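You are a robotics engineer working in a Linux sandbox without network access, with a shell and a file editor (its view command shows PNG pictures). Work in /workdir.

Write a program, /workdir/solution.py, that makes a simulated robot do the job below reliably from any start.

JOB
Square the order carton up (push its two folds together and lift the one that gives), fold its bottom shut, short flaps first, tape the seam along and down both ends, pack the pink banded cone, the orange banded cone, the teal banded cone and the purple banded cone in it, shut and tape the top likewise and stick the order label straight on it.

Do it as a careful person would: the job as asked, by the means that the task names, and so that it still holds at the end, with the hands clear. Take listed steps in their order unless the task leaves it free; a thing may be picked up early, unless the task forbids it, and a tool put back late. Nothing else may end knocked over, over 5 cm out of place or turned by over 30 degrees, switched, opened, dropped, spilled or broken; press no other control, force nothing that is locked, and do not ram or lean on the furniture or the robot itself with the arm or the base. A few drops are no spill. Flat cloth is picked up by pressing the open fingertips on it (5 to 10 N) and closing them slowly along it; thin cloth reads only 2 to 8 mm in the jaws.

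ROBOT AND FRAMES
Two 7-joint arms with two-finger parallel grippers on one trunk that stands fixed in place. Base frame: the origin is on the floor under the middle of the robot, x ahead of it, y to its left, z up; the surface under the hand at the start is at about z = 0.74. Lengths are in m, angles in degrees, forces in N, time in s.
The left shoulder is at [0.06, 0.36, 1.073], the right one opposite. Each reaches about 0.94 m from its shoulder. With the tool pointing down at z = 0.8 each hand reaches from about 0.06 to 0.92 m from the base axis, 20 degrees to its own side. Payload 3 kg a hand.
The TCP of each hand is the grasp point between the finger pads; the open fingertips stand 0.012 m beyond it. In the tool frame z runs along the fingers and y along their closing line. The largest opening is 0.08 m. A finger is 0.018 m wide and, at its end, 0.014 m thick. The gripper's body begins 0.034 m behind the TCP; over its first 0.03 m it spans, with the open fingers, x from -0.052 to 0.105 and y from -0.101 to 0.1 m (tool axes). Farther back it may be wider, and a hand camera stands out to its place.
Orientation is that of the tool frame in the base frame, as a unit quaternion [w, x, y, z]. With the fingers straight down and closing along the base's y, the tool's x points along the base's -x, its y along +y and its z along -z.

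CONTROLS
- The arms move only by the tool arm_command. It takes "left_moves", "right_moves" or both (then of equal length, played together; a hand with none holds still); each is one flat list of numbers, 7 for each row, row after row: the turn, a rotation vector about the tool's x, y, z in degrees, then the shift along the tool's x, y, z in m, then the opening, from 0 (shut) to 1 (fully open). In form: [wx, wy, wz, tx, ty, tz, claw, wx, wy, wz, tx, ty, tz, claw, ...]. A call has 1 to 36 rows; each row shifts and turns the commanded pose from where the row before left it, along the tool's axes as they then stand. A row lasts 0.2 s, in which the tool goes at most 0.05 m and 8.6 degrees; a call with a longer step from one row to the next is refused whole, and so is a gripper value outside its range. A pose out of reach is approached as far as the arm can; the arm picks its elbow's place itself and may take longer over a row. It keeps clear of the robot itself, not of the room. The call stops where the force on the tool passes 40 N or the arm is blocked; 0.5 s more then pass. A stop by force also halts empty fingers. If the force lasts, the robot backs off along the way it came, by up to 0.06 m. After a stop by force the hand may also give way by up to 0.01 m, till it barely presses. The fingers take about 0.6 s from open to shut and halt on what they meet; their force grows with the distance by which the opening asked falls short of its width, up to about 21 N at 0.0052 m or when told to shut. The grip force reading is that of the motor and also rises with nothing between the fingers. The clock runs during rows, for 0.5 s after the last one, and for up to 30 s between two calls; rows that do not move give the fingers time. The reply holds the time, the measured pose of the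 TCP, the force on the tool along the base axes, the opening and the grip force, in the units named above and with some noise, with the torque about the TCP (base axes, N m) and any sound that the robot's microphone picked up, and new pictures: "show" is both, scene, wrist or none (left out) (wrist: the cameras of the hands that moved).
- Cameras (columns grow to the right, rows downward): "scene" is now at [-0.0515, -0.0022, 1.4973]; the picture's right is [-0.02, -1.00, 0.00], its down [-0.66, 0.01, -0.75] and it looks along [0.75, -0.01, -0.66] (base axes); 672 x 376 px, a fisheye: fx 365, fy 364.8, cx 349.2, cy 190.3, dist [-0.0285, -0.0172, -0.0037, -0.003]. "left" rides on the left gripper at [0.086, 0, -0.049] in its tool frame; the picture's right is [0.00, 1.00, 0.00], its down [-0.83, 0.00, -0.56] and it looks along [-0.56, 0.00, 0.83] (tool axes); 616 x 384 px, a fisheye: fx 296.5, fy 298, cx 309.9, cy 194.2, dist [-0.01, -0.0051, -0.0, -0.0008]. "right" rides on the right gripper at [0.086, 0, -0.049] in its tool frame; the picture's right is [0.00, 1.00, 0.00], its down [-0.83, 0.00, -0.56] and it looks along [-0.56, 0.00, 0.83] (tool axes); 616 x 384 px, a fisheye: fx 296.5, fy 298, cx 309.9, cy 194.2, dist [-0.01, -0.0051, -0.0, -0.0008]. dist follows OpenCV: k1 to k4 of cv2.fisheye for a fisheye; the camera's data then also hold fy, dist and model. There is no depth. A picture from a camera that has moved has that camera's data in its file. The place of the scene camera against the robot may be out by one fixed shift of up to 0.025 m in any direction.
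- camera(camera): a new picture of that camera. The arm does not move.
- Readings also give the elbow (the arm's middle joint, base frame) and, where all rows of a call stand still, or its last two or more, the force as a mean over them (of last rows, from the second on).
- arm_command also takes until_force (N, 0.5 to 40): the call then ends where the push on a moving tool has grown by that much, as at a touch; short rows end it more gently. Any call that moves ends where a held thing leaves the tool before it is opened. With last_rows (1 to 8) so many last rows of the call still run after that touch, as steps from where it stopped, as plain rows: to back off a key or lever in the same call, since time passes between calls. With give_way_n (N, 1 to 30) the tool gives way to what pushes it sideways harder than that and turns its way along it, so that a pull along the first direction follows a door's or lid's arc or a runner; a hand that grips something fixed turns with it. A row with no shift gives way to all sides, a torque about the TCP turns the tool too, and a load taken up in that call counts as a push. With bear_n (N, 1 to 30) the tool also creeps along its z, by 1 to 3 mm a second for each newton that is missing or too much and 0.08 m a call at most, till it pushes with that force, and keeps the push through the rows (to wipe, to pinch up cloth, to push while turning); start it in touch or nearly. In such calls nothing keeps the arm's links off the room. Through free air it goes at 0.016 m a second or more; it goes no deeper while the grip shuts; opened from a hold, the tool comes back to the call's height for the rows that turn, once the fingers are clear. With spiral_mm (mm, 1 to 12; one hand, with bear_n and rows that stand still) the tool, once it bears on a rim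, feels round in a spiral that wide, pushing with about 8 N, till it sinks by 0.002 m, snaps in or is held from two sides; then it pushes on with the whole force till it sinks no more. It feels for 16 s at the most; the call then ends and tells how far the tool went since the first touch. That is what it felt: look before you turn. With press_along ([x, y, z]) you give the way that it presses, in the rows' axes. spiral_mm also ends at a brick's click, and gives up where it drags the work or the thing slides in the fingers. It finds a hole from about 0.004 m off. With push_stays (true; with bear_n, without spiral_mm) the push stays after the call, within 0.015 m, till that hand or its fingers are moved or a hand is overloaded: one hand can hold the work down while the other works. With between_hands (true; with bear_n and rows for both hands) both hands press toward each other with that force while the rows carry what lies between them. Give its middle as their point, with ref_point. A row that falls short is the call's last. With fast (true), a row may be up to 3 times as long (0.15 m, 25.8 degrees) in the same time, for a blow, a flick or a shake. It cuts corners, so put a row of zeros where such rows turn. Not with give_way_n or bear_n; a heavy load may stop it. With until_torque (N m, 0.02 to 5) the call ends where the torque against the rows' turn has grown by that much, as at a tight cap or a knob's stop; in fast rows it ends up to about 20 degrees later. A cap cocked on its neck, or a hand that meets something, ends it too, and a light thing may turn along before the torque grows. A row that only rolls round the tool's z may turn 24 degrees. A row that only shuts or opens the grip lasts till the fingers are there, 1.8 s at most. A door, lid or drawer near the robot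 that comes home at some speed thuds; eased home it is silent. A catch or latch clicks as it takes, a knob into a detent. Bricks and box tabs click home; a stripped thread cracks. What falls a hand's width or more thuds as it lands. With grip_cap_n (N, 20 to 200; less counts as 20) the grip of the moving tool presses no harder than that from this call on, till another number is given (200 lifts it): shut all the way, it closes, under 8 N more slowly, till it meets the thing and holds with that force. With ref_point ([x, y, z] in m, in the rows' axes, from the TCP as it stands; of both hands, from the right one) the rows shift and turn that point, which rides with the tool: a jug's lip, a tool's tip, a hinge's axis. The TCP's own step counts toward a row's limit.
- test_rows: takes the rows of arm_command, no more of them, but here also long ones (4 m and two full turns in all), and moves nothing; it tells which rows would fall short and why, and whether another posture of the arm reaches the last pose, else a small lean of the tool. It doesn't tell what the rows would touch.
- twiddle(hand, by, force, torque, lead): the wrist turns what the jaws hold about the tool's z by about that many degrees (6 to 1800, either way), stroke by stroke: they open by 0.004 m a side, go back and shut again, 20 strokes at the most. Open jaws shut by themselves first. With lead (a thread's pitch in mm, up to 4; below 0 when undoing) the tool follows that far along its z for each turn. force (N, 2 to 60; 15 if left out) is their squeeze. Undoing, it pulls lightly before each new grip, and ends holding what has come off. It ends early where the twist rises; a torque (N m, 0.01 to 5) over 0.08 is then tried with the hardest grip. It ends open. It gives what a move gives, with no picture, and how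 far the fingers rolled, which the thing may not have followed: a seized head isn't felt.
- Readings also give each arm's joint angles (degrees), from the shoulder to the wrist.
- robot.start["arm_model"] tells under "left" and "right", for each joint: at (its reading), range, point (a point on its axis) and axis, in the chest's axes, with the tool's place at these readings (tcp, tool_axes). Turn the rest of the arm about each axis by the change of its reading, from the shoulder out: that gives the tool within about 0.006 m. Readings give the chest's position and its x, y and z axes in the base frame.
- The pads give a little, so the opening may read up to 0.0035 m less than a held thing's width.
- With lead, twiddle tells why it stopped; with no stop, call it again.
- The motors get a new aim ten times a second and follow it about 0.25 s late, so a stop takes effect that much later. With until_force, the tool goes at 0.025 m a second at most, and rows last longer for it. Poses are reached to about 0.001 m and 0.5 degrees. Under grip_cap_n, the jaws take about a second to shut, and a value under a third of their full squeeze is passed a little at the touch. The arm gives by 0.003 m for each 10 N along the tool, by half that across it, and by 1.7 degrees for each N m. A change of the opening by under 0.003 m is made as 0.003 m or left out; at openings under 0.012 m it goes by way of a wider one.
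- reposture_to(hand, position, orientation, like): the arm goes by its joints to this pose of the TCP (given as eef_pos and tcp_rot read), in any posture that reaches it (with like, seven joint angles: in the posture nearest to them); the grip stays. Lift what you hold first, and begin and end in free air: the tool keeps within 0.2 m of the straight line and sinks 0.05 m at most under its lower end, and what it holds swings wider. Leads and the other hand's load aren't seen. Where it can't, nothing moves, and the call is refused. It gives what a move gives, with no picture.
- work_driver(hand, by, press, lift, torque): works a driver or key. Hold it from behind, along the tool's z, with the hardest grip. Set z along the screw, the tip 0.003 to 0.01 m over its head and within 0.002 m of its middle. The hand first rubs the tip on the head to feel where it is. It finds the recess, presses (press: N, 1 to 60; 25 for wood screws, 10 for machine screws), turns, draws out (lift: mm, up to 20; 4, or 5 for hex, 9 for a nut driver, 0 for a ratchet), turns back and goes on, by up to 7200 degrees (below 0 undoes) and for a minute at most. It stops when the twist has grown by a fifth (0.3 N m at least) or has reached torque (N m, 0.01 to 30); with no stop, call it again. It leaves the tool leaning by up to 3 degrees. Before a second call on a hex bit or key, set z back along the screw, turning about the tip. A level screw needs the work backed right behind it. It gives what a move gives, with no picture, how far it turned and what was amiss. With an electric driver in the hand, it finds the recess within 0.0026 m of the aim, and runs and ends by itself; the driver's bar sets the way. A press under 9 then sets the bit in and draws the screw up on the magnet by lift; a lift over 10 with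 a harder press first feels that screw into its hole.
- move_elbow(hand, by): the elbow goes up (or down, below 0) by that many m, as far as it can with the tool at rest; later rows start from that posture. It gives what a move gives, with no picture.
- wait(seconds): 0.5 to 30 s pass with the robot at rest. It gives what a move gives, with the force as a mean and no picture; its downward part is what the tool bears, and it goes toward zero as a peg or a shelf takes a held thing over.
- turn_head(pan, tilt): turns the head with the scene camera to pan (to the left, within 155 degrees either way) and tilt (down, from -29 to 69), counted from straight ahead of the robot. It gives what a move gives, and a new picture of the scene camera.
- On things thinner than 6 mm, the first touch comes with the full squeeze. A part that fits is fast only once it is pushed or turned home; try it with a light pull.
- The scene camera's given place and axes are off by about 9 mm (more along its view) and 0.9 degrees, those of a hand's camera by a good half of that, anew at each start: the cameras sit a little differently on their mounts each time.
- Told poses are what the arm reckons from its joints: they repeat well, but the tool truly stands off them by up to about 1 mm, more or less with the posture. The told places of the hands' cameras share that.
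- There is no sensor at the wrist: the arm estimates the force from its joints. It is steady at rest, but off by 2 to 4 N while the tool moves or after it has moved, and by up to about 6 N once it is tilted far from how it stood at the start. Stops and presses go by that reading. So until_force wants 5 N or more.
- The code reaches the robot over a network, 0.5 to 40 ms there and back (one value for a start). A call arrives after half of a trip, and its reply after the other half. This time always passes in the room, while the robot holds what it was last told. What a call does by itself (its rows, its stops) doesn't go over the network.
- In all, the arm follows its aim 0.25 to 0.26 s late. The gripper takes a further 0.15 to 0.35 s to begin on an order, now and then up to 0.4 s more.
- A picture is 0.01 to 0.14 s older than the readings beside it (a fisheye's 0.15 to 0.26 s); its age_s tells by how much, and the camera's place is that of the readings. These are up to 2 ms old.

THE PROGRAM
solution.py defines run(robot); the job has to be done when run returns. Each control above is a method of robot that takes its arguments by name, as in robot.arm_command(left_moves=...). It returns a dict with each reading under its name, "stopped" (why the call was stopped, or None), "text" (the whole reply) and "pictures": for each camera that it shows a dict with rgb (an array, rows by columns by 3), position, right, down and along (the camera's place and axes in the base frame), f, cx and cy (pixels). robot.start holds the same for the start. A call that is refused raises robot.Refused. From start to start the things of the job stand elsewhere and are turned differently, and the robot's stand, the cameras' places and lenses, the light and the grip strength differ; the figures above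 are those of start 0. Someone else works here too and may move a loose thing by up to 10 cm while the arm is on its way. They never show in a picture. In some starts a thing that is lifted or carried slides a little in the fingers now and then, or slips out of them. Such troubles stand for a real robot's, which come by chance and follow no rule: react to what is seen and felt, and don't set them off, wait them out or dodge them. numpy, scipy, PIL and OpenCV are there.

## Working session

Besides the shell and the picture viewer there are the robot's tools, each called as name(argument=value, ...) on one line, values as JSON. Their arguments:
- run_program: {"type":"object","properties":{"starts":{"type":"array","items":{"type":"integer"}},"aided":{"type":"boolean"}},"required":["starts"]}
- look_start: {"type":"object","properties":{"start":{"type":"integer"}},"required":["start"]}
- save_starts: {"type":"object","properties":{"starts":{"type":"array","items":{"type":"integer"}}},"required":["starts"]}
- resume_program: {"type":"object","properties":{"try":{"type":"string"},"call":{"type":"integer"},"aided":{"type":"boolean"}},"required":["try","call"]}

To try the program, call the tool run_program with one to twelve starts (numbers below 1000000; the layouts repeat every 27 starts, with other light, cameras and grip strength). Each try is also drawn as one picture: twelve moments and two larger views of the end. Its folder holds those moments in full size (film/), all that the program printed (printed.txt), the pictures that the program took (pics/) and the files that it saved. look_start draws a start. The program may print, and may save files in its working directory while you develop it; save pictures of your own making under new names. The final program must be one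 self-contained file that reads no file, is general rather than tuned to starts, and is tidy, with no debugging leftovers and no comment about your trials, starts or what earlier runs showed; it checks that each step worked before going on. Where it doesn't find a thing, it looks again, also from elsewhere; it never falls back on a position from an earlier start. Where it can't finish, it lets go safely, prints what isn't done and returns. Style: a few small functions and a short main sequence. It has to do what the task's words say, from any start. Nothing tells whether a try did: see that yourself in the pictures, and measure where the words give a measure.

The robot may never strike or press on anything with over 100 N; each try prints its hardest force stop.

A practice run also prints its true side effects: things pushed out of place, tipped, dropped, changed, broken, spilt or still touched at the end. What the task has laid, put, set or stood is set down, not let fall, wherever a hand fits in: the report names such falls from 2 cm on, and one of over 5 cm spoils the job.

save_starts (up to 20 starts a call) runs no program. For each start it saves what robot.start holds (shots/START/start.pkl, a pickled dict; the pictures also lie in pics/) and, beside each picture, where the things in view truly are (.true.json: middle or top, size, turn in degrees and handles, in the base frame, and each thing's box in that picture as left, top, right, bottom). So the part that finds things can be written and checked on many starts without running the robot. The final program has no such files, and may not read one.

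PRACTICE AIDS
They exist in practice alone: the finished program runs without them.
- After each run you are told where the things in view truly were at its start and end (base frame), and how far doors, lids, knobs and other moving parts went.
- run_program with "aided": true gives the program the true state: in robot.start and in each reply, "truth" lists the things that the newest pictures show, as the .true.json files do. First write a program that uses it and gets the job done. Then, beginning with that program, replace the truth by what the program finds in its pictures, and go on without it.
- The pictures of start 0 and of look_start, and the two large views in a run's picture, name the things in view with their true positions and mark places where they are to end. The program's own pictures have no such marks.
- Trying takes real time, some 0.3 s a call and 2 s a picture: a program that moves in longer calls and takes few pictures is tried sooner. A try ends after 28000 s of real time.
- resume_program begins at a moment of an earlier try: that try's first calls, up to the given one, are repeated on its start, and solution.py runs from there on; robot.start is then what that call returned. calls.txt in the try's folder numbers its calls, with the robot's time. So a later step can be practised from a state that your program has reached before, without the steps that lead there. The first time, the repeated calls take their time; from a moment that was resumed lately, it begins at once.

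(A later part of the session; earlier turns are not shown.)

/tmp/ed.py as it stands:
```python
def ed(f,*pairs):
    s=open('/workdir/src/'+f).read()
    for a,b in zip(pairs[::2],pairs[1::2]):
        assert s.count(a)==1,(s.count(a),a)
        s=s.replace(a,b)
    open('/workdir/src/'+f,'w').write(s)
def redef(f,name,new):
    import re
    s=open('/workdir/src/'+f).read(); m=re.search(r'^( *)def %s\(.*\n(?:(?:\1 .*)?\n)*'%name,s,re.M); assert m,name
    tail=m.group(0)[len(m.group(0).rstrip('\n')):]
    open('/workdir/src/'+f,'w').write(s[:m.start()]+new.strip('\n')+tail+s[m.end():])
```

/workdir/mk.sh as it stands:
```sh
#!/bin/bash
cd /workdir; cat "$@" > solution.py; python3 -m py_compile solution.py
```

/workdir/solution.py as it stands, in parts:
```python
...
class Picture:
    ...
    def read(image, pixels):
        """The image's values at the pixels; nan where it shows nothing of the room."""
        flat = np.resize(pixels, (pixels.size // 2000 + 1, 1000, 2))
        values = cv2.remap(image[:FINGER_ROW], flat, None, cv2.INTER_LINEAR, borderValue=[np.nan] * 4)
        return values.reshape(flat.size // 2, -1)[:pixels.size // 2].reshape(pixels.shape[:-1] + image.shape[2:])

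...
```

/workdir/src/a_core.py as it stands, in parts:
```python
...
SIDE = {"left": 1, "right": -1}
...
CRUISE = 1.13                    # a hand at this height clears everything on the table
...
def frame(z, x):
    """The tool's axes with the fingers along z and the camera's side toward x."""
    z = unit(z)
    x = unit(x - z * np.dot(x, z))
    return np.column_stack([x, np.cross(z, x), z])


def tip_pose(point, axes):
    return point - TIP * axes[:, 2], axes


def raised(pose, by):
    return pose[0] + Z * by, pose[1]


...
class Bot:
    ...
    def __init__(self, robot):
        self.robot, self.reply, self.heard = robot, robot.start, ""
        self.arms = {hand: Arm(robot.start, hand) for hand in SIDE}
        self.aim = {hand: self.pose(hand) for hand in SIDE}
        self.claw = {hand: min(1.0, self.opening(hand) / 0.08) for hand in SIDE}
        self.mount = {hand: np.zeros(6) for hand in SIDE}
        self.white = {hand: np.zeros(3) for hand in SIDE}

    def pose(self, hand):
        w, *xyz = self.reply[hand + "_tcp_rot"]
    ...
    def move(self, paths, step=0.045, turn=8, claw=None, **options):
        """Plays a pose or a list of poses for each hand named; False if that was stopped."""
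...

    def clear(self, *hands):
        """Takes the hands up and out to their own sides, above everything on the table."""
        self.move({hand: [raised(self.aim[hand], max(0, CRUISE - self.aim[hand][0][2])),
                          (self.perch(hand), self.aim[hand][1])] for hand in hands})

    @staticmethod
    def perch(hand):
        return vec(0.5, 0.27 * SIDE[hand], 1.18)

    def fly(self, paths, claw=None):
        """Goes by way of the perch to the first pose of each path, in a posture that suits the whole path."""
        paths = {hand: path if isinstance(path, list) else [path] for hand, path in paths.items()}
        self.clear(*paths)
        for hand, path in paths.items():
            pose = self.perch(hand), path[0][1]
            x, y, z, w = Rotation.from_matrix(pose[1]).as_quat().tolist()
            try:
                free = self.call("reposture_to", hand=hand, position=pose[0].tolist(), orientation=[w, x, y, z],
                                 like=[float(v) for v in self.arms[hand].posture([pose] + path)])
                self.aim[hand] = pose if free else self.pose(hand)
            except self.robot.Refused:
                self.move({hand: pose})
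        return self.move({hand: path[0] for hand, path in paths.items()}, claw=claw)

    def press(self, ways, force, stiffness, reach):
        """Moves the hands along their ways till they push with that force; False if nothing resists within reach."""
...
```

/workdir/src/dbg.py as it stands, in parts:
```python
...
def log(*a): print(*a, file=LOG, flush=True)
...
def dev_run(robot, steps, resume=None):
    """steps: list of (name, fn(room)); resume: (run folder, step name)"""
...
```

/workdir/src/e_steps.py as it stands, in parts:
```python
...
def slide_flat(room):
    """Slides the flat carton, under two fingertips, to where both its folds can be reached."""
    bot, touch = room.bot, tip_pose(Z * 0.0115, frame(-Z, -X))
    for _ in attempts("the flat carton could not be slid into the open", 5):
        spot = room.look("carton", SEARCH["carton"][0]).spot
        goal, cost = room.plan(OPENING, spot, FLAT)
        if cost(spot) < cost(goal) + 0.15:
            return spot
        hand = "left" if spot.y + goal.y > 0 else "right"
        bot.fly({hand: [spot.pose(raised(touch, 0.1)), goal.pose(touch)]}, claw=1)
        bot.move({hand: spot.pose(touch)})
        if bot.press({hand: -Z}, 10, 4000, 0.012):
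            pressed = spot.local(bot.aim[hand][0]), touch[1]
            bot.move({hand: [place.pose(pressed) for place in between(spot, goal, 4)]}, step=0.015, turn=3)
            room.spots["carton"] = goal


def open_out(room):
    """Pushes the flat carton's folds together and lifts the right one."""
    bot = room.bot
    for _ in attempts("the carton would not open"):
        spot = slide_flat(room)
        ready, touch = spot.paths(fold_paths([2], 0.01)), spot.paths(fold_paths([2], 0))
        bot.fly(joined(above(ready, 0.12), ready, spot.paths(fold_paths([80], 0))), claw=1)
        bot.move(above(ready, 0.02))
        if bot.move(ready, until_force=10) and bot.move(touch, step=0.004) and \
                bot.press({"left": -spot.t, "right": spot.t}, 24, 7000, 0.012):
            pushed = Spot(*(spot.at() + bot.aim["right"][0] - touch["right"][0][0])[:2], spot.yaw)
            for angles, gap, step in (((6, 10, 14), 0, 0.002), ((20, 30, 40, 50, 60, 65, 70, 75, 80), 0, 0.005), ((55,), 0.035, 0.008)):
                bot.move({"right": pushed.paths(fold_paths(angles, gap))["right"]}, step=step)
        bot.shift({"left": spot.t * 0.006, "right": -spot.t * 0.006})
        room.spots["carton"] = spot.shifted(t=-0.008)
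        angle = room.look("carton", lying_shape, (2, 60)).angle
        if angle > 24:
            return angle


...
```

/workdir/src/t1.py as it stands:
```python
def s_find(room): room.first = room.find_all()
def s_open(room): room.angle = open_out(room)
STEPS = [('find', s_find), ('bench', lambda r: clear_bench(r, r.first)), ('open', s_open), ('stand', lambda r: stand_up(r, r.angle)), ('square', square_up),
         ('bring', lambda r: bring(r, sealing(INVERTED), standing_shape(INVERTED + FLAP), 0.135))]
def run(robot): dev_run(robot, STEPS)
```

run_program(starts=[0], aided=true)

```text
start 0: the program ran to its end; ended at 248 s after 178 calls; force stops 1, the hardest at 40 N; side effects: none; picture: runs/048_start0/film.png
truly, at the start (base frame, m): pink banded cone middle [0.464, -0.086, 0.787], turned -110.0 degrees; order carton inside top [0.523, 0.246, 0.818], turned -102.0 degrees; orange banded cone middle [0.514, -0.206, 0.787], turned 45.0 degrees; teal banded cone middle [0.559, -0.075, 0.787], turned 72.0 degrees; purple banded cone middle [0.384, -0.12, 0.787], turned 94.0 degrees; order label middle [0.684, -0.153, 0.815], turned -90.0 degrees; label feeder middle [0.71, -0.153, 0.777], turned -90.0 degrees; order carton left bottom flap middle [0.49, 0.284, 0.748], turned to 0.0 degrees (shut 90.0, open 0.0); order carton left wall middle [0.583, 0.264, 0.748], turned to 2.0 degrees (shut 90.0, open 0.0); red tape gun middle [0.549, 0.434, 0.769], turned 1.0 degrees; order carton front bottom flap middle [0.48, 0.255, 0.742], turned to 0.0 degrees (shut 90.0, open 0.0); order carton left top flap middle [0.676, 0.244, 0.748], turned to 0.0 degrees (shut 90.0, open 0.0); order carton front top flap middle [0.673, 0.214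, 0.742], turned to 0.0 degrees (shut 90.0, open 0.0); order carton back wall middle [0.545, 0.088, 0.751], turned to 178.0 degrees (shut 90.0, open 0.0); order carton back bottom flap middle [0.449, 0.109, 0.751], turned to 0.0 degrees (shut 90.0, open 0.0); order carton right bottom flap middle [0.446, 0.079, 0.744], turned to -0.0 degrees (shut 90.0, open 0.0)
truly, at the end (base frame, m): pink banded cone middle [0.405, -0.469, 0.787], turned -110.0 degrees; order carton inside top [0.465, 0.098, 0.819], turned -101.0 degrees; orange banded cone middle [0.626, -0.468, 0.787], turned 45.0 degrees; teal banded cone middle [0.555, -0.569, 0.787], turned 72.0 degrees; purple banded cone middle [0.514, -0.469, 0.787], turned 94.0 degrees; order label middle [0.684, -0.153, 0.815], turned -90.0 degrees; order carton left wall middle [0.524, 0.118, 0.748], turned to 2.0 degrees (shut 90.0, open 0.0); order carton left bottom flap middle [0.431, 0.135, 0.748], turned to 0.3 degrees (shut 90.0, open 0.0)
truly, parts that move: order carton left bottom flap turns from 90 (shut) to 0 (open) degrees: 0 at the start, 0 to 0.9 on the way, 0.3 at the end; order carton left wall turns from 90 (shut) to 0 (open) degrees: 2 at the start, 2 to 2 on the way, 2 at the end; order carton front bottom flap turns from 90 (shut) to 0 (open) degrees: 0 at the start, -0.5 to 0.3 on the way, -0 at the end; order carton left top flap turns from 90 (shut) to 0 (open) degrees: 0 at the start, 0 to 0.7 on the way, 0.3 at the end; order carton front top flap turns from 90 (shut) to 0 (open) degrees: 0 at the start, -0.3 to 0.1 on the way, 0.1 at the end; order carton back wall turns from 90 (shut) to 0 (open) degrees: 178 at the start, 178 to 178 on the way, 178 at the end; order carton back bottom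 flap turns from 90 (shut) to 0 (open) degrees: 0 at the start, -0.1 to 1.1 on the way, 0.5 at the end; order carton right bottom flap turns from 90 (shut) to 0 (open) degrees: -0 at the start, -0 to -0 on the way, -0 at the end
FAILED open Failed('the carton would not open')
```

```bash
cd /workdir; cat runs/048_start0/log.txt | cut -c1-200 | sed -n '1,200p' | grep -v 'pick_cone\|put_cone' | head -90
```

```text
===== find after call 0
  fit s_find/find_all [] wood 345,0,0.0 a0 c0.93 s0.77 guess 420,0,0.0
  fit s_find/find_all [] white wood 866,155,-14.8 a0 c0.95 s0.77 guess 850,100,0.0
  fit s_find/find_all [] red 690,385,0.8 a0 c0.96 s0.69 guess 720,300,0.0
  fit s_find/find_all [] white slate 685,-155,0.4 a0 c0.98 s0.85 guess 680,-100,0.0
  fit s_find/find_all [] card 561,159,-11.9 a0 c0.99 s0.60 guess 600,100,0.0
  fit s_find/find_all [] pink 464,-89,0.0 a0 c0.77 s0.73 guess 600,-100,0.0
  fit s_find/find_all [] orange 515,-208,0.0 a0 c0.76 s0.68 guess 600,-100,0.0
  fit s_find/find_all [] teal 560,-77,0.0 a0 c0.79 s0.74 guess 600,-100,0.0
  fit s_find/find_all [] purple 383,-123,0.0 a0 c0.65 s0.66 guess 600,-100,0.0
===== bench after call 19
===== open after call 71
  fit slide_flat/look [11, 12] card 561,158,-12.1 a90 c1.00 s0.59 guess 561,159,-11.9 true ? bw=178 lw=2 rw=2
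  plan open_out/slide_flat 520,50,-28.0 cost 0.38 here 4.77
[83 128] open_out/slide_flat | l 561,159,765 e0,0,2 a1 F-2,1,2 o80 STOP stopped in row 3 (left hand): the force on the tool passed its limit a
[84 129] slide_flat/press | l 561,158,765 e0,0,2 a0 F-3,1,5 o80 
[85 130] slide_flat/press | l 561,158,765 e0,0,4 a0 F-5,2,10 o80 
[86 130] slide_flat/press | l 561,158,765 e0,0,4 a0 F-5,2,10 o80 
[87 131] slide_flat/press | l 561,158,765 e0,0,5 a0 F-4,2,12 o80 
[88 133] open_out/slide_flat | l 523,50,765 e2,-1,5 a0 F-2,3,11 o80 
[89 135] fly/clear | l 520,50,924 e20,-220,-256 a0 F-4,1,0 o80 !q22,13,12,126,-4,42,9 | r 548,-26,1187 e48,244,7 a0 F-1,2,-3 o68 !q14,7,11,96,32,84,15 
  fit slide_flat/look [13, 14] card 526,53,-28.5 a90 c1.00 s0.61 guess 520,50,-28.0 true ? 
  plan open_out/slide_flat 523,49,-28.0 cost 0.10 here 0.10
[101 155] s_open/open_out | l 624,231,776 e0,0,2 a0 F-3,0,1 o80 | r 431,-122,777 e-1,0,0 a0 F0,3,-1 o80 
[102 156] s_open/open_out | l 623,231,755 e0,0,1 a0 F-2,0,2 o80 | r 432,-122,758 e0,0,1 a0 F-2,1,0 o80 
[103 157] s_open/open_out | l 619,222,754 e0,-1,0 a0 F-2,1,0 o80 | r 436,-113,757 e-1,0,0 a0 F1,2,-1 o80 
[104 158] open_out/press | l 617,220,755 e0,0,1 a0 F-2,2,2 o80 | r 437,-111,757 e-1,-1,0 a0 F0,2,0 o80 
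[105 158] open_out/press | l 617,220,755 e2,3,1 a0 F2,8,2 o80 | r 438,-110,756 e-2,-3,0 a0 F-3,-5,1 o80 
[106 159] open_out/press | l 618,220,755 e3,5,1 a0 F4,12,2 o80 | r 438,-110,756 e-3,-5,0 a0 F-5,-10,2 o80 
[107 160] open_out/press | l 618,220,756 e4,7,2 a0 F5,15,2 o80 | r 438,-110,756 e-3,-6,-1 a1 F-7,-12,2 o80 
[108 161] open_out/press | l 617,220,756 e4,8,2 a0 F7,17,3 o80 | r 438,-110,756 e-4,-7,-1 a1 F-7,-15,2 o80 
[109 161] open_out/press | l 617,220,756 e5,8,2 a1 F7,19,3 o80 | r 438,-110,756 e-4,-7,-1 a1 F-9,-15,2 o80 
[110 162] s_open/open_out | l 617,220,755 e2,3,1 a0 F2,8,2 o80 | r 438,-110,757 e-1,-3,0 a0 F-3,-4,1 o80 
[111 166] fly/clear | l 500,270,1180 e0,0,1 a0 F-2,0,0 o80 | r 500,-270,1180 e0,0,1 a0 F-1,2,-1 o80  heard: thud
  fit open_out/look [15, 16] card 511,30,-15.7 a3 c1.00 s0.61 guess 522,46,-28.5 true ? bw=178 lw=2
  fit slide_flat/look [17, 18] card 510,27,-15.6 a90 c1.00 s0.61 guess 511,30,-15.7 true ? lw=2
  plan open_out/slide_flat 506,28,-18.8 cost 0.14 here 0.16
[131 193] s_open/open_out | l 565,223,775 e0,0,1 a0 F-2,0,1 o80 | r 457,-165,777 e0,0,0 a0 F-1,2,-1 o80 
[132 194] s_open/open_out | l 565,223,755 e0,0,1 a0 F-1,0,1 o80 | r 457,-165,756 e0,0,0 a0 F0,3,-1 o80 
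[133 195] s_open/open_out | l 563,213,755 e0,0,1 a0 F-2,1,1 o80 | r 460,-156,757 e0,-1,0 a0 F-1,1,-2 o80 
[134 196] open_out/press | l 561,210,755 e0,0,1 a0 F-2,2,1 o80 | r 461,-153,757 e0,-1,0 a0 F-2,2,-1 o80 
[135 197] open_out/press | l 562,210,755 e1,4,1 a0 F1,9,2 o80 | r 461,-152,756 e0,-4,0 a0 F-4,-5,0 o80 
[136 198] open_out/press | l 562,210,756 e2,6,1 a0 F1,15,4 o80 | r 461,-152,756 e-1,-6,-1 a0 F-6,-12,3 o80 
[137 198] open_out/press | l 562,210,756 e2,8,2 a0 F2,17,4 o80 | r 461,-152,756 e-1,-7,-1 a1 F-7,-15,5 o80 
[138 199] open_out/press | l 562,210,756 e3,9,2 a0 F3,19,4 o80 | r 461,-152,756 e-2,-8,-1 a1 F-7,-17,4 o80 
[139 200] open_out/press | l 562,210,756 e3,9,2 a1 F3,21,4 o80 | r 461,-152,756 e-2,-9,-1 a1 F-8,-19,4 o80 
[140 200] s_open/open_out | l 562,210,755 e1,3,1 a0 F1,8,2 o80 | r 461,-152,757 e-1,-3,0 a0 F-2,-6,1 o80 
[141 204] fly/clear | l 500,270,1181 e0,0,1 a0 F-1,-1,0 o80 | r 500,-271,1180 e0,-1,0 a0 F0,4,-2 o80  heard: thud
  fit open_out/look [19, 20] card 512,20,-14.2 a2 c1.00 s0.61 guess 508,19,-15.6 true ? lw=2
  fit slide_flat/look [21, 22] card 512,19,-14.2 a90 c1.00 s0.61 guess 512,20,-14.2 true ? lw=2
  plan open_out/slide_flat 506,27,-18.5 cost 0.17 here 0.23
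[161 230] s_open/open_out | l 562,217,775 e0,0,1 a0 F-2,0,1 o80 | r 463,-173,777 e0,0,1 a0 F-2,3,0 o80 
[162 231] s_open/open_out | l 562,216,755 e0,0,1 a0 F-3,0,1 o80 | r 463,-173,757 e0,0,0 a0 F0,1,0 o80 
[163 232] s_open/open_out | l 560,207,755 e1,0,1 a0 F-3,0,0 o80 | r 466,-164,757 e0,0,0 a0 F0,2,-1 o80 
[164 233] open_out/press | l 560,204,754 e1,0,0 a0 F-2,2,0 o80 | r 466,-161,757 e0,-1,0 a0 F0,1,0 o80 
[165 234] open_out/press | l 559,204,754 e1,3,0 a0 F0,7,1 o80 | r 466,-161,756 e-1,-4,0 a0 F-2,-6,1 o80 
[166 234] open_out/press | l 559,204,755 e2,5,1 a1 F0,12,2 o80 | r 466,-161,756 e-2,-6,-1 a0 F-3,-10,2 o80 
[167 235] open_out/press | l 559,204,755 e2,7,1 a1 F1,16,2 o80 | r 466,-161,756 e-2,-8,-1 a1 F-5,-15,4 o80 
[168 236] open_out/press | l 559,203,755 e2,8,1 a1 F1,18,2 o80 | r 467,-161,756 e-2,-9,-1 a1 F-6,-17,4 o80 
[169 237] open_out/press | l 559,203,755 e2,8,1 a1 F1,21,2 o80 | r 466,-161,756 e-2,-9,-1 a1 F-6,-19,5 o80 
[170 237] s_open/open_out | l 559,203,754 e1,2,0 a0 F-1,7,1 o80 | r 466,-161,756 e-1,-4,-1 a0 F-2,-6,1 o80 
[171 240] fly/clear | l 500,270,1181 e0,0,1 a0 F-4,0,0 o80 | r 500,-271,1180 e0,-1,0 a0 F0,3,-1 o80  heard: thud
  fit open_out/look [23, 24] card 505,11,-10.6 a2 c1.00 s0.62 guess 510,12,-14.2 true ? lw=2
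ecent call last):
  File "solution.py", line 1051, in dev_run
    try: fn(room)
         ~~^^^^^^
  File "solution.py", line 1054, in s_open
    def s_open(room): room.angle = open_out(room)
                                   ~~~~~~~~^^^^^^
  File "solution.py", line 892, in open_out
    for _ in attempts("the carton would not open"):
             ~~~~~~~~^^^^^^^^^^^^^^^^^^^^^^^^^^^^^
  File "solution.py", line 802, in attempts
    raise Failed(what)
<run_path>.Failed: the carton would not open
```

```bash
cd /workdir; grep -l "folds\|def open\|lift" dev/*.py; for f in dev/e5.py dev/e6.py dev/e7.py; do echo "## $f"; cat $f | cut -c1-260; done; for r in runs/00[5-9]* runs/01[0-2]*; do echo $r $(wc -l < $r/calls.txt) $(ls $r | tr '\n' ' '); done
```

```text
## dev/e5.py
def run(robot):
    b = Bot(robot)
    b.go(left=(b.pose('left')[0]+Y*.01+Z*.25,),right=(b.pose('right')[0]+Z*.2,))
    b.go(left=(A(.5,.42,1.1),),right=(A(.45,-.2,1.05),))
    walls(b); c,u,w=carton(b); th=np.radians(b.truth['order carton left wall']['now'])
    D=c-u*.105+.15*(u*np.cos(th)+Z*np.sin(th))+Z*.004
    g=D+u*.06-w*(.135-.018)+Z*.008
    R=frame(w*np.cos(np.radians(25))-Z*np.sin(np.radians(25)),u)
    b.mv('right',g-R[:,2]*.07+Z*.08,R,.6); print(b.last['right_joint angles'])
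    b.mv('right',g-R[:,2]*.05,R,.6,show='both')
    b.mv('right',g,R,.6,step=.02); b.mv('right',None,None,0); walls(b)
    P=c+w*.135; P=P+u*np.dot(g-P,u); P[2]=.74
    path=[]
    for k in range(1,13):
        a=7.5*k; Q=rot(-u,a)
        path.append((P+Q@(g-P)-w*.2*k/12+Z*.015*min(1,k/4),rot(-u,a*65/90)@R,0))
    b.go(right=path[:6]); walls(b); b.tr('bottom flap')
    b.go(right=path[6:]); walls(b); b.tr('bottom flap')
    p,R=b.pose('right')
    b.mv('right',A(.6,.03,p[2]),rot(Z,-18)@R); 
    b.mv('right',b.pose('right')[0]-Z*.013,None,step=.01); walls(b)
    b.mv('right',None,None,.5); walls(b)
    b.mv('right',b.pose('right')[0]+Z*.1);b.mv('right',A(.55,-.35,1.1)); walls(b); b.tr('carton')
## dev/e6.py
def tilt(d,deg): return frame(d*np.cos(np.radians(deg))-Z*np.sin(np.radians(deg)),Z)
def run(robot):
    b = Bot(robot)
    u=rot(Z,-105)@X; w=np.cross(Z,u); th=np.radians(39.6)
    Ac=A(.521,.123,.905)-u*.105; C=Ac+.21*u+.15*(u*np.cos(th)+w*np.sin(th)); m=(Ac+C)/2; e=unit(C-Ac); print(Ac,C,e)
    RL,RR=tilt(e,12),tilt(-e,12)
    def at(t,o,back=0):
        d=np.sqrt(.21**2+.15**2+2*.21*.15*np.cos(np.radians(t)))/2+.002-o/2/np.tan(np.radians(t/2))+.012+back
        return dict(left=(m-e*d,RL,o/.08),right=(m+e*d,RR,o/.08))
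    swing(b,'left',Ac-e*.1+Z*.15,RL); swing(b,'right',C+e*.1+Z*.15,RR); print(b.last['left_joint angles'],b.last['right_joint angles'])
    b.go(**at(40,.024,.06),show='both'); print(b.last['left_joint angles'],b.last['right_joint angles'])
    b.go(**at(40,.024),step=.02)
    for T in (90,120,150,165):
        for t in range(60,T+1,15): 
            if t>=T-30: b.go(**at(t,.024),step=.01)
        r=robot.wait(seconds=.5); print(r['right_force'],r['left_force']); walls(b)
        b.go(**at(T*.42,.024,.0),step=.01); walls(b)
        r=robot.wait(seconds=.5); print(r['right_force'],r['left_force'])
## dev/e7.py
def run(robot):
    b = Bot(robot)
    m=A(.552,.055,.905); e=unit(A(.0238,-1,0))
    RL,RR=tilt(e,12),tilt(-e,12)
    def at(t,o,back=0):
        d=np.sqrt(.21**2+.15**2+2*.21*.15*cd(t))/2+.002-o/2/np.tan(np.radians(t/2))+.012+back
        return dict(left=(m-e*d,RL,o/.08),right=(m+e*d,RR,o/.08))
    b.go(**at(130,.008),step=.01); walls(b)
    b.go(**at(80,.008,.01),step=.01); walls(b)
    b.go(left=(m-e*.25+Z*.15,),right=(m+e*.25+Z*.15,))
    c,s,t=boxf(b); u=-s; w=np.cross(Z,u)
    R=frame(-Z,u); g=c+w*.075+Z*.058
    swing(b,'right',g+Z*.09,R); b.mv('right',None,None,.7); b.mv('right',g,R); b.mv('right',None,None,0)
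    Q=rot(Z,-np.degrees(np.arctan2(s[1],s[0]))); c2=A(.62,.08,c[2])
    b.mv('right',g+Z*.012); b.mv('right',c2+Q@(g-c)+Z*.012,Q@R,step=.02,turn=5); walls(b); b.mv('right',c2+Q@(g-c),step=.005); b.mv('right',None,None,.5)
    b.mv('right',b.pose('right')[0]+Z*.08); qs(b)
    RL=frame(-Z*cd(15)-Y*sd(15),Y); RR=frame(-Z*cd(15)+Y*sd(15),-Y)
    swing(b,'right',A(.62,-.15,1.12),RR); swing(b,'left',A(.62,.3,1.12),RL)
    c,s,t=boxf(b)
    def sp(a,r=.06,dz=0):
        o=t*(.073+r*sd(a)-.011*cd(a))+Z*(r*cd(a)+.004*sd(a)+dz)
        return tip(c+o,RL,1),tip(c+o*A(-1,-1,1),RR,1)
    l,r=sp(0,dz=.05); b.go(left=l,right=r,show='both'); qs(b)
    l,r=sp(0); b.go(left=l,right=r,step=.02)
    P=[sp(a) for a in range(10,111,10)]
    b.go(left=[p[0] for p in P],right=[p[1] for p in P],step=.02); walls(b)
    l,r=sp(110,dz=.12); b.go(left=l,right=r,step=.02); walls(b)
runs/005_start16 24 calls.txt film film.png pics printed.txt solution.py
runs/006_start16 30 calls.txt film film.png pics printed.txt solution.py
runs/007_start16 26 calls.txt film film.png pics printed.txt solution.py
runs/008_start16 63 calls.txt film film.png pics printed.txt solution.py
runs/009_start16 9 calls.txt film film.png pics printed.txt solution.py
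runs/010_start16 42 calls.txt film film.png pics printed.txt solution.py
runs/011_start16 56 calls.txt film film.png pics printed.txt solution.py
runs/012_start16 74 calls.txt film film.png pics printed.txt solution.py
```

```bash
cd /workdir; cat dev/e3.py dev/e4.py | cut -c1-250; cat runs/007_start16/printed.txt | cut -c1-220 | head -50
```

```text
ROLLER=A(-.182,-.033,0)
def gp(c,lean):
    R=rot(Y,lean)@frame(-Y,Z); return c-R@ROLLER,R
def st(b):
    r=b.r.wait(seconds=.5); print('     F',r['left_force'],'T',r['left_torque'],r['left_opening'])
def run(robot):
    b = Bot(robot); b.claw['left']=0
    p,R=look_pose(A(.63,-.09,.885),A(.63,.1,.79),Y+Z)
    b.mv('right',A(p[0],p[1]-.05,1.0),R)
    c=A(.58,.11,.7525+.013)
    b.mv('left',*gp(c+Z*.01,15),step=.03); st(b)
    b.mv('right',p,R,show='wrist')
    b.mv('left',*gp(c-Z*.01,15),until_force=6); st(b)
    p0,R0=b.pose('left'); c=p0+R0@ROLLER; print(c)
    b.mv('left',*gp(c-Z*.002,15)); st(b); b.pic('right')
    for d in (.01,.03,.06):
        b.mv('left',b.pose('left')[0]+X*(.01 if d<.02 else .03),None,step=.005); st(b); b.pic('right')
    b.mv('left',b.pose('left')[0]+X*.02+Z*.02,None,step=.005); st(b); b.pic('right'); b.tr('inside'); b.tr('tape')
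    p0,R0=b.pose('left'); c=p0+R0@ROLLER
    for l in (0,-20,-35):
        b.mv('left',*gp(c,l),step=.01); st(b); b.pic('right')
    b.mv('left',b.pose('left')[0]+X*.02+Z*.02,None,step=.005); st(b); b.pic('right');b.pic('scene'); b.tr('inside'); b.tr('tape')
def run(robot):
    b = Bot(robot)
    u=rot(Z,-89)@X
    p0=b.pose('right')[0]
    for i in range(4):
        r=robot.wait(seconds=15); print(r['right_force'],r['left_force']); walls(b)
    for i in range(1,6):
        b.mv('right',p0+u*.015*i-Z*.001*i*i,None,step=.005); r=robot.wait(seconds=.5); print(r['right_force'],r['left_force']); walls(b)
    b.mv('right',b.pose('right')[0]+u*.05,None,step=.01); walls(b)
[21.2] r p[ 0.6034 -0.0996  0.7542] e[ 0.6 -6.3 -0.1] a0.3 F[  0.2 -13.1   2.7] o0.08 g0.0 q[24.2, 39.6, 1.3, 112.9, -2.2, 27.7, -63.9]  
     bbf=0.0 btf=0.0 bw=178.0 ftf=0.0 lbf=0.0 ltf=0.0 lw=2.0 rbf=-0.0 rw=2.0 [0.542, 0.164, 0.819] -89.0
[22.0] r p[ 0.6032 -0.0973  0.7539] e[-0.2  2.3 -0.3] a0.2 F[  0.1 -17.6   4. ] o0.08 g0.0 q[24.5, 39.7, 1.3, 112.7, -2.3, 27.9, -63.5]  
     bbf=0.0 btf=0.0 bw=178.0 ftf=0.0 lbf=0.0 ltf=0.0 lw=2.0 rbf=-0.0 rw=2.0 [0.542, 0.166, 0.819] -89.0
[23.0] r p[ 0.6034 -0.0941  0.7554] e[ 0.2  3.2 -1.5] a0.3 F[ -0.1 -21.6   0.2] o0.08 g0.0 q[24.9, 39.7, 1.2, 112.3, -2.5, 28.3, -63.1]  
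     bbf=0.0 btf=0.0 bw=177.8 ftf=0.0 lbf=0.0 ltf=0.0 lw=2.2 rbf=-0.0 rw=2.2 [0.542, 0.169, 0.819] -89.0
[24.1] r p[ 0.604  -0.092   0.7599] e[ 0.6  2.1 -0.5] a0.2 F[ -3.4 -26.    0.8] o0.08 g0.0 q[25.1, 39.3, 1.1, 112.1, -2.6, 29.0, -62.8]  
     bbf=0.0 btf=0.0 bw=176.0 ftf=0.0 lbf=0.0 ltf=0.0 lw=4.1 rbf=-0.0 rw=4.1 [0.542, 0.171, 0.819] -89.0
[25.7] r p[ 0.6036 -0.0905  0.7711] e[-0.4  1.5  1.2] a0.2 F[  0.2 -27.4   0.9] o0.08 g0.0 q[25.1, 37.9, 1.3, 112.5, -2.6, 30.2, -62.6]  
     bbf=0.0 btf=0.0 bw=171.7 ftf=0.0 lbf=0.0 ltf=0.0 lw=8.3 rbf=-0.0 rw=8.3 [0.542, 0.172, 0.818] -89.0
[27.2] r p[ 0.6036 -0.0885  0.7814] e[0.  2.  0.3] a0.1 F[  0.2 -25.1   2.7] o0.08 g0.0 q[25.1, 36.6, 1.5, 112.7, -2.5, 31.2, -62.5]  
     bbf=0.0 btf=0.0 bw=166.8 ftf=0.0 lbf=0.0 ltf=0.0 lw=13.2 rbf=-0.0 rw=13.2 [0.542, 0.172, 0.818] -89.0
```

```bash
cd /workdir; for r in 005 006 007; do echo "## $r"; sed -n '/^def run/,$p' runs/${r}_start16/solution.py | cut -c1-220; done; cut -c1-150 runs/006_start16/printed.txt | tail -22
```

```text
## 005
def run(robot):
    b = Bot(robot)
    robot.turn_head(pan=8,tilt=48)
    t=b.truth['order carton inside']; u=rot(Z,t['yaw'])@X; w=np.cross(Z,u)
    c=np.array(t['top'])+w*0.055; c[2]=0.742
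    Af=c-u*.105; B=c+u*.105; C=B+u*.15
    RL=frame(-Z,-u); RR=frame(-Z,u)
    zt=0.74+0.012+0.001
    pl=Af-u*.022; pr=C+u*.024
    b.go(left=(A(pl[0],pl[1],.9),RL,1),right=(A(pr[0],pr[1],.9),RR,1))
    b.go(left=(A(pl[0],pl[1],zt+.01),RL,1),right=(A(pr[0],pr[1],zt+.01),RR,1),show='both')
    for h in ('left','right'):
        b.mv(h,b.pose(h)[0]-Z*.02,None,until_force=6)
        b.mv(h,b.pose(h)[0]+Z*.002,None)
    b.mv('left',b.pose('left')[0]+u*.011,RL,step=.005)
    b.mv('right',b.pose('right')[0]-u*.03,RR,until_force=8)
    walls(b)
    p0=b.pose('right')[0]
    for a in (5,10,20,30,40,50):
        p=p0+(u*(np.cos(np.radians(a))-1)+Z*np.sin(np.radians(a)-np.radians(2)))*.15
        b.mv('right',p,RR,step=.005)
        walls(b)
    b.pic('left');b.pic('right')
## 006
def run(robot):
    b = Bot(robot)
    robot.turn_head(pan=8,tilt=48)
    c,u,w=carton(b)
    m=c+u*.075
    RL=frame(-Z,-u)
    b.go(left=(m+Z*.1,RL,1),right=(A(.55,-.3,1.0),frame(-Z,u)))
    b.mv('left',m+Z*.035)
    b.mv('left',m+Z*.0,until_force=8)
    b.mv('left',b.pose('left')[0]+A(-.06,-.02,0),step=.01,bear_n=8)
    b.mv('left',b.pose('left')[0]+Z*.1)
    walls(b); c,u,w=carton(b)
    Af=c-u*.105; B=c+u*.105; C=B+u*.15
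    RL=frame(-Z,-u); RR=frame(-Z,u)
    zt=0.74+0.012+0.001
    pl=Af-u*.022; pr=C+u*.024
    b.go(left=(A(pl[0],pl[1],.9),RL,1),right=(A(pr[0],pr[1],.9),RR,1))
    b.go(left=(A(pl[0],pl[1],zt+.01),RL,1),right=(A(pr[0],pr[1],zt+.01),RR,1),show='both')
    for h in ('left','right'):
        b.mv(h,b.pose(h)[0]-Z*.02,None,until_force=6)
        b.mv(h,b.pose(h)[0]+Z*.002,None)
    b.mv('left',b.pose('left')[0]+u*.011,RL,step=.005)
    b.mv('right',b.pose('right')[0]-u*.03,RR,until_force=8)
    walls(b)
    p0=b.pose('right')[0]
    for a in (5,10,20,30,40,50):
        p=p0+(u*(np.cos(np.radians(a))-1-.01)+Z*np.sin(np.radians(a)-np.radians(2)))*.15
        b.mv('right',p,RR,step=.005)
        walls(b)
    b.pic('left');b.pic('right')
## 007
def run(robot):
    b = Bot(robot)
    u=rot(Z,-89)@X
    RL=frame(-Z,-u); RR=frame(-Z,u)
    pl=b.pose('left')[0]; pr=b.pose('right')[0]
    for h,s in (('right',-1),('left',1)):
        b.mv('right',b.pose('right')[0]-u*.03,RR,until_force=28)
        walls(b)
        for dz in (0,.003,.005,.01,.01):
            b.mv(h,b.pose(h)[0]+Z*dz,None,step=.002,bear_n=28,press_along=[float(v) for v in b.pose(h)[1].T@(u*s)])
            walls(b)
        if b.truth['order carton right wall']['now']>4: break
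        b.go(left=(pl,RL),right=(pr+u*.003,RR),step=.005)
        walls(b)
[12.0] r p[ 0.6024 -0.1228  0.8998] e[-0.4608  0.1976 -0.2   ] a0.2 F[-0.2  0.3 -0.7] o0.08 g0.0 q[22.6, 20.5, 1.0, 118.0, -0.3, 41.4, -67.3]  
[14.1] l p[0.596  0.2845 0.7628] e[ 0.2248  1.5595 -0.2   ] a0.2 F[ 0.5 -1.   1.8] o0.08 g0.0 q[-2.5, 32.4, 9.0, 126.5, -13.1, 22.1, -71.4]  
[14.1] r p[ 0.6027 -0.1235  0.7634] e[-0.1608 -0.5024  0.4   ] a0.2 F[0. 0. 0.] o0.08 g0.0 q[22.1, 37.1, 1.3, 115.9, -1.5, 26.9, -66.6]  
[15.6] l p[0.5957 0.2845 0.7525] e[-0.3  0.   9.7] a0.2 F[ 0.7 -2.   0.5] o0.08 g0.0 q[-2.0, 33.9, 8.5, 126.1, -13.7, 20.7, -70.9] stopped in row 1 (l
[16.3] l p[0.596  0.2844 0.7547] e[ 0.3 -0.1  0.2] a0.1 F[-0.2 -1.5 -0.5] o0.08 g0.0 q[-2.1, 33.6, 8.5, 126.3, -13.7, 20.8, -70.9]  
[17.6] r p[ 0.6031 -0.1233  0.7525] e[0.3 0.2 9.1] a0.0 F[-1.3 -1.1  0.6] o0.08 g0.0 q[22.1, 38.7, 1.3, 115.3, -1.8, 26.0, -66.4] stopped in row 1 (ri
[18.4] r p[ 0.6031 -0.1235  0.7545] e[ 0.  -0.2  0. ] a0.0 F[-0.9 -2.7 -0.4] o0.08 g0.2 q[22.0, 38.4, 1.4, 115.4, -1.7, 26.2, -66.4]  
[19.5] l p[0.5955 0.2733 0.7547] e[-0.592  -0.1017  0.2   ] a0.3 F[ 0.4 -1.8  0.9] o0.08 g0.2 q[-0.9, 33.7, 8.6, 126.0, -13.7, 21.0, -69.7]  
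[21.4] r p[ 0.6028 -0.1018  0.7542] e[ 0.2236 -8.2954 -0.2   ] a0.3 F[ 0.2 -0.9 -0.2] o0.08 g0.1 q[24.0, 39.4, 1.4, 113.3, -2.2, 27.5, -64.0] stopped 
    {'left wall': 2.0, 'right wall': 2.0, 'back wall': 178.0, 'left top flap': 0.0, 'right top flap': -0.0, 'right bottom flap': -0.0, 'left bottom fl
[22.4] r p[ 0.603  -0.1005  0.762 ] e[ 0.2361 -0.7705 -0.0504] a0.2 F[-1.3 -4.  -0.5] o0.08 g0.1 q[23.6, 38.4, 1.8, 113.6, -1.9, 28.0, -64.2]  
    {'left wall': 2.0, 'right wall': 2.0, 'back wall': 178.0, 'left top flap': 0.0, 'right top flap': -0.0, 'right bottom flap': -0.0, 'left bottom fl
[23.6] r p[ 0.6028 -0.0991  0.7753] e[ 0.0659 -1.0783  0.224 ] a0.3 F[-0.7 -5.6 -0.3] o0.08 g0.1 q[23.9, 36.6, 1.7, 114.3, -2.2, 28.8, -63.8]  
    {'left wall': 2.0, 'right wall': 2.0, 'back wall': 178.0, 'left top flap': 0.0, 'right top flap': -0.0, 'right bottom flap': -0.0, 'left bottom fl
[25.3] r p[ 0.6027 -0.0941  0.8011] e[ 0.0841 -2.8445  0.5475] a0.3 F[ -0.1 -12.4  -0.2] o0.08 g0.1 q[24.2, 33.6, 1.8, 114.7, -2.4, 31.6, -63.1]  
    {'left wall': 2.0, 'right wall': 2.0, 'back wall': 178.0, 'left top flap': 0.0, 'right top flap': -0.0, 'left bottom flap': 0.0, 'right bottom fla
[27.1] r p[ 0.6037 -0.0852  0.8248] e[ 1.2769 -4.9929  0.1793] a0.3 F[ -1.  -20.9   3. ] o0.08 g0.2 q[24.6, 31.4, 2.3, 113.7, -2.4, 35.2, -62.5]  
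    {'left wall': 2.0, 'right wall': 2.0, 'back wall': 178.0, 'left top flap': 0.0, 'left bottom flap': 0.0, 'right top flap': -0.0, 'right bottom fla
[28.9] r p[ 0.6046 -0.0728  0.8488] e[ 2.4386 -7.5878  2.2508] a0.7 F[  0.6 -35.7  10.1] o0.0798 g0.0 q[25.6, 29.4, 2.4, 112.6, -2.9, 38.2, -61.1]  
    {'left wall': 2.0, 'right wall': 2.0, 'back wall': 178.0, 'left top flap': 0.0, 'left bottom flap': 0.0, 'right top flap': -0.0, 'right bottom fla
[29.9] r p[ 0.6059 -0.0704  0.8524] e[  4.0613 -23.6735 -13.2717] a0.8 F[ 0.3 -5.1  1.4] o0.08 g0.2 q[25.6, 29.3, 2.6, 112.1, -3.2, 38.9, -60.8] stopp
    {'left wall': 2.0, 'right wall': 2.0, 'back wall': 178.0, 'left top flap': 0.0, 'left bottom flap': 0.0, 'right top flap': -0.0, 'right bottom fla
```

```bash
cd /workdir; python3 - <<'E'
exec(open('/tmp/ed.py').read())
ed('a_core.py','''        self.white = {hand: np.zeros(3) for hand in SIDE}
''','''        self.white = {hand: np.zeros(3) for hand in SIDE}
        self.pinning = None      # the hand that has to stay where it is, holding flaps down
''','''    def clear(self, *hands):
        """Takes the hands up and out to their own sides, above everything on the table."""
        self.move({hand: [raised(self.aim[hand], max(0, CRUISE - self.aim[hand][0][2])),
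                          (self.perch(hand), self.aim[hand][1])] for hand in hands})
''','''    def clear(self):
        """Takes the hands up and out to their own sides, above everything on the table."""
        self.move({hand: [raised(pose, max(0, CRUISE - pose[0][2])), (self.perch(hand), pose[1])]
                   for hand, pose in self.aim.items() if hand != self.pinning})
''','self.clear(*paths)','self.clear()')
ed('e_steps.py','tip_pose(Z * 0.0115, frame(-Z, -X))','tip_pose(Z * 0.017, frame(-Z, -X))',
'''        bot.move({hand: spot.pose(touch)})
        if bot.press({hand: -Z}, 10, 4000, 0.012):''','''        bot.move({hand: spot.pose(touch)}, step=0.03)
        if bot.press({hand: -Z}, 10, 2500, 0.02):''',
'24, 7000, 0.012','24, 2800, 0.025','spot.t * 0.006, "right": -spot.t * 0.006}','spot.t * 0.016, "right": -spot.t * 0.016}')
E
cat > /tmp/res.sh <<'E'
#!/bin/bash
# usage: res.sh steps-file run step   -> builds solution.py for a resume, prints the call number
cd /workdir; sed "s/dev_run(robot, STEPS)/dev_run(robot, STEPS, ('$2', '$3'))/" $1 > /tmp/t_res.py; ./mk.sh src/[a-z]_*.py src/dbg.py /tmp/t_res.py; grep "===== $3" runs/$2/log.txt
E
chmod +x /tmp/res.sh; /tmp/res.sh src/t1.py 048_start0 open; sed -n '70,73p' runs/048_start0/calls.txt | cut -c1-150
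```

```text
===== open after call 71
70 107.2 s arm_command
71 108.3 s arm_command
72 112.0 s arm_command
73 115.2 s reposture_to
```

resume_program(try="048_start0", call=71, aided=true)

```text
start 0: the program ran to its end; ended at 273 s after 99 calls; force stops 3, the hardest at 51 N; side effects: order carton right is still touched; order carton back is still touched; picture: runs/049_start0/film.png
truly, at the start (base frame, m): pink banded cone middle [0.464, -0.086, 0.787], turned -110.0 degrees; order carton inside top [0.523, 0.246, 0.818], turned -102.0 degrees; orange banded cone middle [0.514, -0.206, 0.787], turned 45.0 degrees; teal banded cone middle [0.559, -0.075, 0.787], turned 72.0 degrees; purple banded cone middle [0.384, -0.12, 0.787], turned 94.0 degrees; order label middle [0.684, -0.153, 0.815], turned -90.0 degrees; label feeder middle [0.71, -0.153, 0.777], turned -90.0 degrees; order carton left bottom flap middle [0.49, 0.284, 0.748], turned to 0.0 degrees (shut 90.0, open 0.0); order carton left wall middle [0.583, 0.264, 0.748], turned to 2.0 degrees (shut 90.0, open 0.0); red tape gun middle [0.549, 0.434, 0.769], turned 1.0 degrees; order carton front bottom flap middle [0.48, 0.255, 0.742], turned to 0.0 degrees (shut 90.0, open 0.0); order carton left top flap middle [0.676, 0.244, 0.748], turned to 0.0 degrees (shut 90.0, open 0.0); order carton front top flap middle [0.673, 0.214, 0.742], turned to 0.0 degrees (shut 90.0, open 0.0); order carton back wall middle [0.545, 0.088, 0.751], turned to 178.0 degrees (shut 90.0, open 0.0); order carton back bottom flap middle [0.449, 0.109, 0.751], turned to 0.0 degrees (shut 90.0, open 0.0); order carton right bottom flap middle [0.446, 0.079, 0.744], turned to -0.0 degrees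 (shut 90.0, open 0.0)
truly, at the end (base frame, m): pink banded cone middle [0.405, -0.469, 0.787], turned -110.0 degrees; order carton inside top [0.453, 0.088, 0.994], turned -98.0 degrees; orange banded cone middle [0.626, -0.468, 0.787], turned 45.0 degrees; teal banded cone middle [0.555, -0.569, 0.787], turned 72.0 degrees; purple banded cone middle [0.514, -0.469, 0.787], turned 94.0 degrees; order label middle [0.684, -0.153, 0.815], turned -90.0 degrees; order carton right wall middle [0.498, -0.044, 1.138], turned to 5.5 degrees (shut 90.0, open 0.0); order carton right bottom flap middle [0.403, -0.043, 1.133], turned to -0.1 degrees (shut 90.0, open 0.0); order carton back wall middle [0.5, -0.023, 1.113], turned to 174.5 degrees (shut 90.0, open 0.0); order carton back bottom flap middle [0.401, -0.021, 1.108], turned to -0.1 degrees (shut 90.0, open 0.0); order carton right top flap middle [0.593, -0.047, 1.142], turned to -0.6 degrees (shut 90.0, open 0.0); order carton back top flap middle [0.598, -0.024, 1.118], turned to -0.3 degrees (shut 90.0, open 0.0); order carton front bottom flap middle [0.409, 0.018, 0.963], turned to 0.1 degrees (shut 90.0, open 0.0); order carton front top flap middle [0.606, 0.014, 0.973], turned to -0.4 degrees (shut 90.0, open 0.0); order carton left wall middle [0.509, 0.038, 0.944], turned to 5.5 degrees (shut 90.0, open 0.0); order carton left bottom flap middle [0.415, 0.04, 0.939], turned to 0.1 degrees (shut 90.0, open 0.0)
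truly, parts that move: order carton left bottom flap turns from 90 (shut) to 0 (open) degrees: 0 at the start, 0 to 0.1 on the way, 0.1 at the end; order carton left wall turns from 90 (shut) to 0 (open) degrees: 2 at the start, 2 to 85.9 on the way, 5.5 at the end; order carton front bottom flap turns from 90 (shut) to 0 (open) degrees: 0 at the start, 0 to 0.1 on the way, 0.1 at the end; order carton left top flap turns from 90 (shut) to 0 (open) degrees: 0 at the start, -1.3 to 0 on the way, -1.1 at the end; order carton front top flap turns from 90 (shut) to 0 (open) degrees: 0 at the start, -0.4 to 1.4 on the way, -0.4 at the end; order carton back wall turns from 90 (shut) to 0 (open) degrees: 178 at the start, 94.1 to 178 on the way, 174.5 at the end; order carton back bottom flap turns from 90 (shut) to 0 (open) degrees: 0 at the start, -13.7 to 0 on the way, -0.1 at the end; order carton right bottom flap turns from 90 (shut) to 0 (open) degrees: -0 at the start, -0.1 to -0 on the way, -0.1 at the end
FAILED square Failed('the carton is not to be seen as it should be')
```

```bash
cd /workdir; cat runs/049_start0/log.txt | cut -c1-180 | head -70
```

```text
===== open after call 71
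  fit slide_flat/look [11, 12] card 561,158,-12.0 a90 c1.00 s0.59 guess 561,159,-11.9 true ? lw=2
  plan open_out/slide_flat 520,50,-28.0 cost 0.38 here 4.71
[83 130] open_out/slide_flat | l 561,158,769 e0,0,0 a0 F-3,0,2 o80 
[84 131] slide_flat/press | l 561,158,765 e0,0,0 a0 F-2,1,2 o80 
[85 132] slide_flat/press | l 561,158,765 e0,0,4 a0 F-4,2,9 o80 
[86 132] slide_flat/press | l 562,158,765 e0,0,5 a0 F-5,2,12 o80 
[87 134] open_out/slide_flat | l 522,50,765 e2,1,5 a0 F-2,4,14 o80 
  fit slide_flat/look [13, 14] card 525,56,-26.5 a90 c1.00 s0.61 guess 520,50,-28.0 true ? 
  plan open_out/slide_flat 525,55,-26.6 cost 0.10 here 0.10
[100 156] s_open/open_out | l 616,238,775 e0,0,1 a0 F-1,-1,0 o80 | r 436,-123,777 e0,0,0 a0 F-2,1,-2 o80 
[101 158] s_open/open_out | l 616,238,755 e0,0,1 a0 F-2,0,1 o80 | r 436,-122,757 e0,0,0 a0 F-1,4,-1 o80 
[102 160] s_open/open_out | l 612,229,755 e0,0,1 a0 F-1,1,0 o80 | r 441,-113,757 e0,0,0 a0 F-1,2,-2 o80 
[103 161] open_out/press | l 611,226,756 e3,5,2 a0 F3,11,2 o80 | r 444,-110,756 e-2,-5,-1 a0 F-6,-8,0 o80 
[104 162] open_out/press | l 610,227,757 e5,10,3 a1 F6,21,3 o80 | r 444,-110,755 e-3,-9,-2 a1 F-9,-16,3 o80 
[105 162] open_out/press | l 610,227,757 e5,11,3 a1 F9,22,2 o80 | r 444,-110,755 e-4,-10,-2 a1 F-11,-18,2 o80 
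[106 166] s_open/open_out | r 445,-106,785 e-4,-9,-2 a1 F-12,-20,0 o80 
[107 173] s_open/open_out | r 486,-25,892 e0,-3,0 a0 F-4,-4,0 o80 
[108 176] s_open/open_out | r 458,-80,871 e0,0,0 a0 F2,2,-1 o80 
[109 176] s_open/open_out | l 613,230,755 e1,0,1 a0 F-3,-1,1 o80 | r 450,-95,872 e0,0,1 a0 F0,5,-2 o80 
  fit open_out/look [15, 16] card 513,46,-26.5 a34 c0.98 s0.61 guess 522,48,-26.5 true 519,60,63.4 bw=146 lw=34 rw=34
===== stand after call 117
  plan stand_up 559,83,5.9 cost 0.10 here 0.30
  plan stand_up 559,83,-10.0 cost 0.00 here 0.23
[121 203] stand_up | r 406,93,835 e-1,-1,0 a0 F1,4,-1 o48 
[122 204] stand_up | r 406,93,836 e0,-1,0 a1 F1,4,-1 o4 
[123 208] stand_up | r 538,29,1007 e0,0,0 a0 F-2,2,-2 o3 
[124 209] stand_up | r 597,46,1004 e-1,0,0 a0 F-2,3,-1 o3 
[125 210] stand_up | r 598,46,999 e0,0,9 a0 F0,2,0 o3 STOP stopped in row 1 (right hand): the force on the tool changed by as muc
[126 211] stand_up | r 597,46,999 e-1,0,0 a1 F1,3,-1 o40 
[127 212] stand_up | r 597,47,1059 e-1,1,0 a0 F-1,3,-1 o40 
===== square after call 127
  fit square_up/look [17, 18] card 570,79,65.9 a31 c0.56 s0.51 guess 559,83,65.9 true 568,84,65.7 bw=149 lw=31 rw=31
  plan square_up 570,79,-28.0 cost 0.00 here 55.54
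[140 233] square_up | l 611,290,905 e0,0,0 a0 F-3,3,1 o24 | r 529,-131,905 e0,1,0 a0 F2,5,-3 o24 
[141 234] square_up | l 601,241,905 e0,0,0 a0 F-4,3,1 o24 | r 538,-83,906 e0,0,1 a0 F2,4,-4 o24 
[142 236] square_up | l 599,224,906 e3,13,1 a1 F1,26,1 o26 | r 544,-63,905 e0,-11,0 a0 F-3,-19,-1 o26 
[143 237] square_up | l 601,227,906 e11,45,1 a1 F-4,12,0 o9 !q-10,34,4,112,69,88,33 | r 546,-65,905 e-4,-42,0 a0 F0,-5,-2 o9 !q4,22,12,133,108,64,23 STOP stopped in row 2 (left han
[144 238] square_up | l 606,227,906 e-14,54,1 a17 F-6,0,1 o9 !q-10,35,4,110,68,89,34 | r 545,-65,905 e25,-52,0 a16 F2,6,-4 o9 !q4,22,13,134,109,64,22 STOP stopped in row 3 (left ha
[145 240] square_up | l 614,228,906 e6,77,1 a14 F-2,5,0 o9 !q-10,37,4,106,65,91,35 | r 542,-61,904 e11,-68,-1 a11 F2,-1,-2 o9 !q4,21,14,135,116,62,20 STOP stopped in row 6 (left ha
[146 242] square_up | l 659,246,905 e0,-1,0 a1 F-5,2,1 o8 | r 481,-87,905 e0,1,0 a1 F3,2,-5 o9 STOP stopped in row 8 (left hand): the held thing left the tool; the comman
  swing right [  0. -10.  -1. 115.  27.  95.  -8.] got [  3. -10.  -4. 115.  28.  94.  -4.] stopped (right hand): the held thing left the tool; the commanded pose is now the measur
  fit square_up/look [19, 20] card 648,-45,28.7 a79 c0.57 s0.18 guess 570,79,26.3 true 667,-39,68.4 bw=174 lw=6 rw=6
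  fit square_up/look [19, 20, 21, 22] card 610,-34,53.6 a73 c0.51 s0.18 guess 570,79,26.3 true 702,-74,91.0 bw=174 lw=6 rw=6
  fit square_up/look [19, 20, 21, 22, 23, 24] card 588,-18,33.2 a50 c0.48 s0.16 guess 570,79,26.3 true 564,-5,82.3 bw=174 lw=6 rw=6
ceback (most recent call last):
  File "solution.py", line 1052, in dev_run
    try: fn(room)
         ~~^^^^^^
  File "solution.py", line 940, in square_up
    spot, angle = room.look("carton", standing_shape(INVERTED + FLAP), (20, 120))[:2]
                  ~~~~~~~~~^^^^^^^^^^^^^^^^^^^^^^^^^^^^^^^^^^^^^^^^^^^^^^^^^^^^^^
  File "solution.py", line 614, in look
    raise Failed("the " + name + " is not to be seen as it should be")
<run_path>.Failed: the carton is not to be seen as it should be
```

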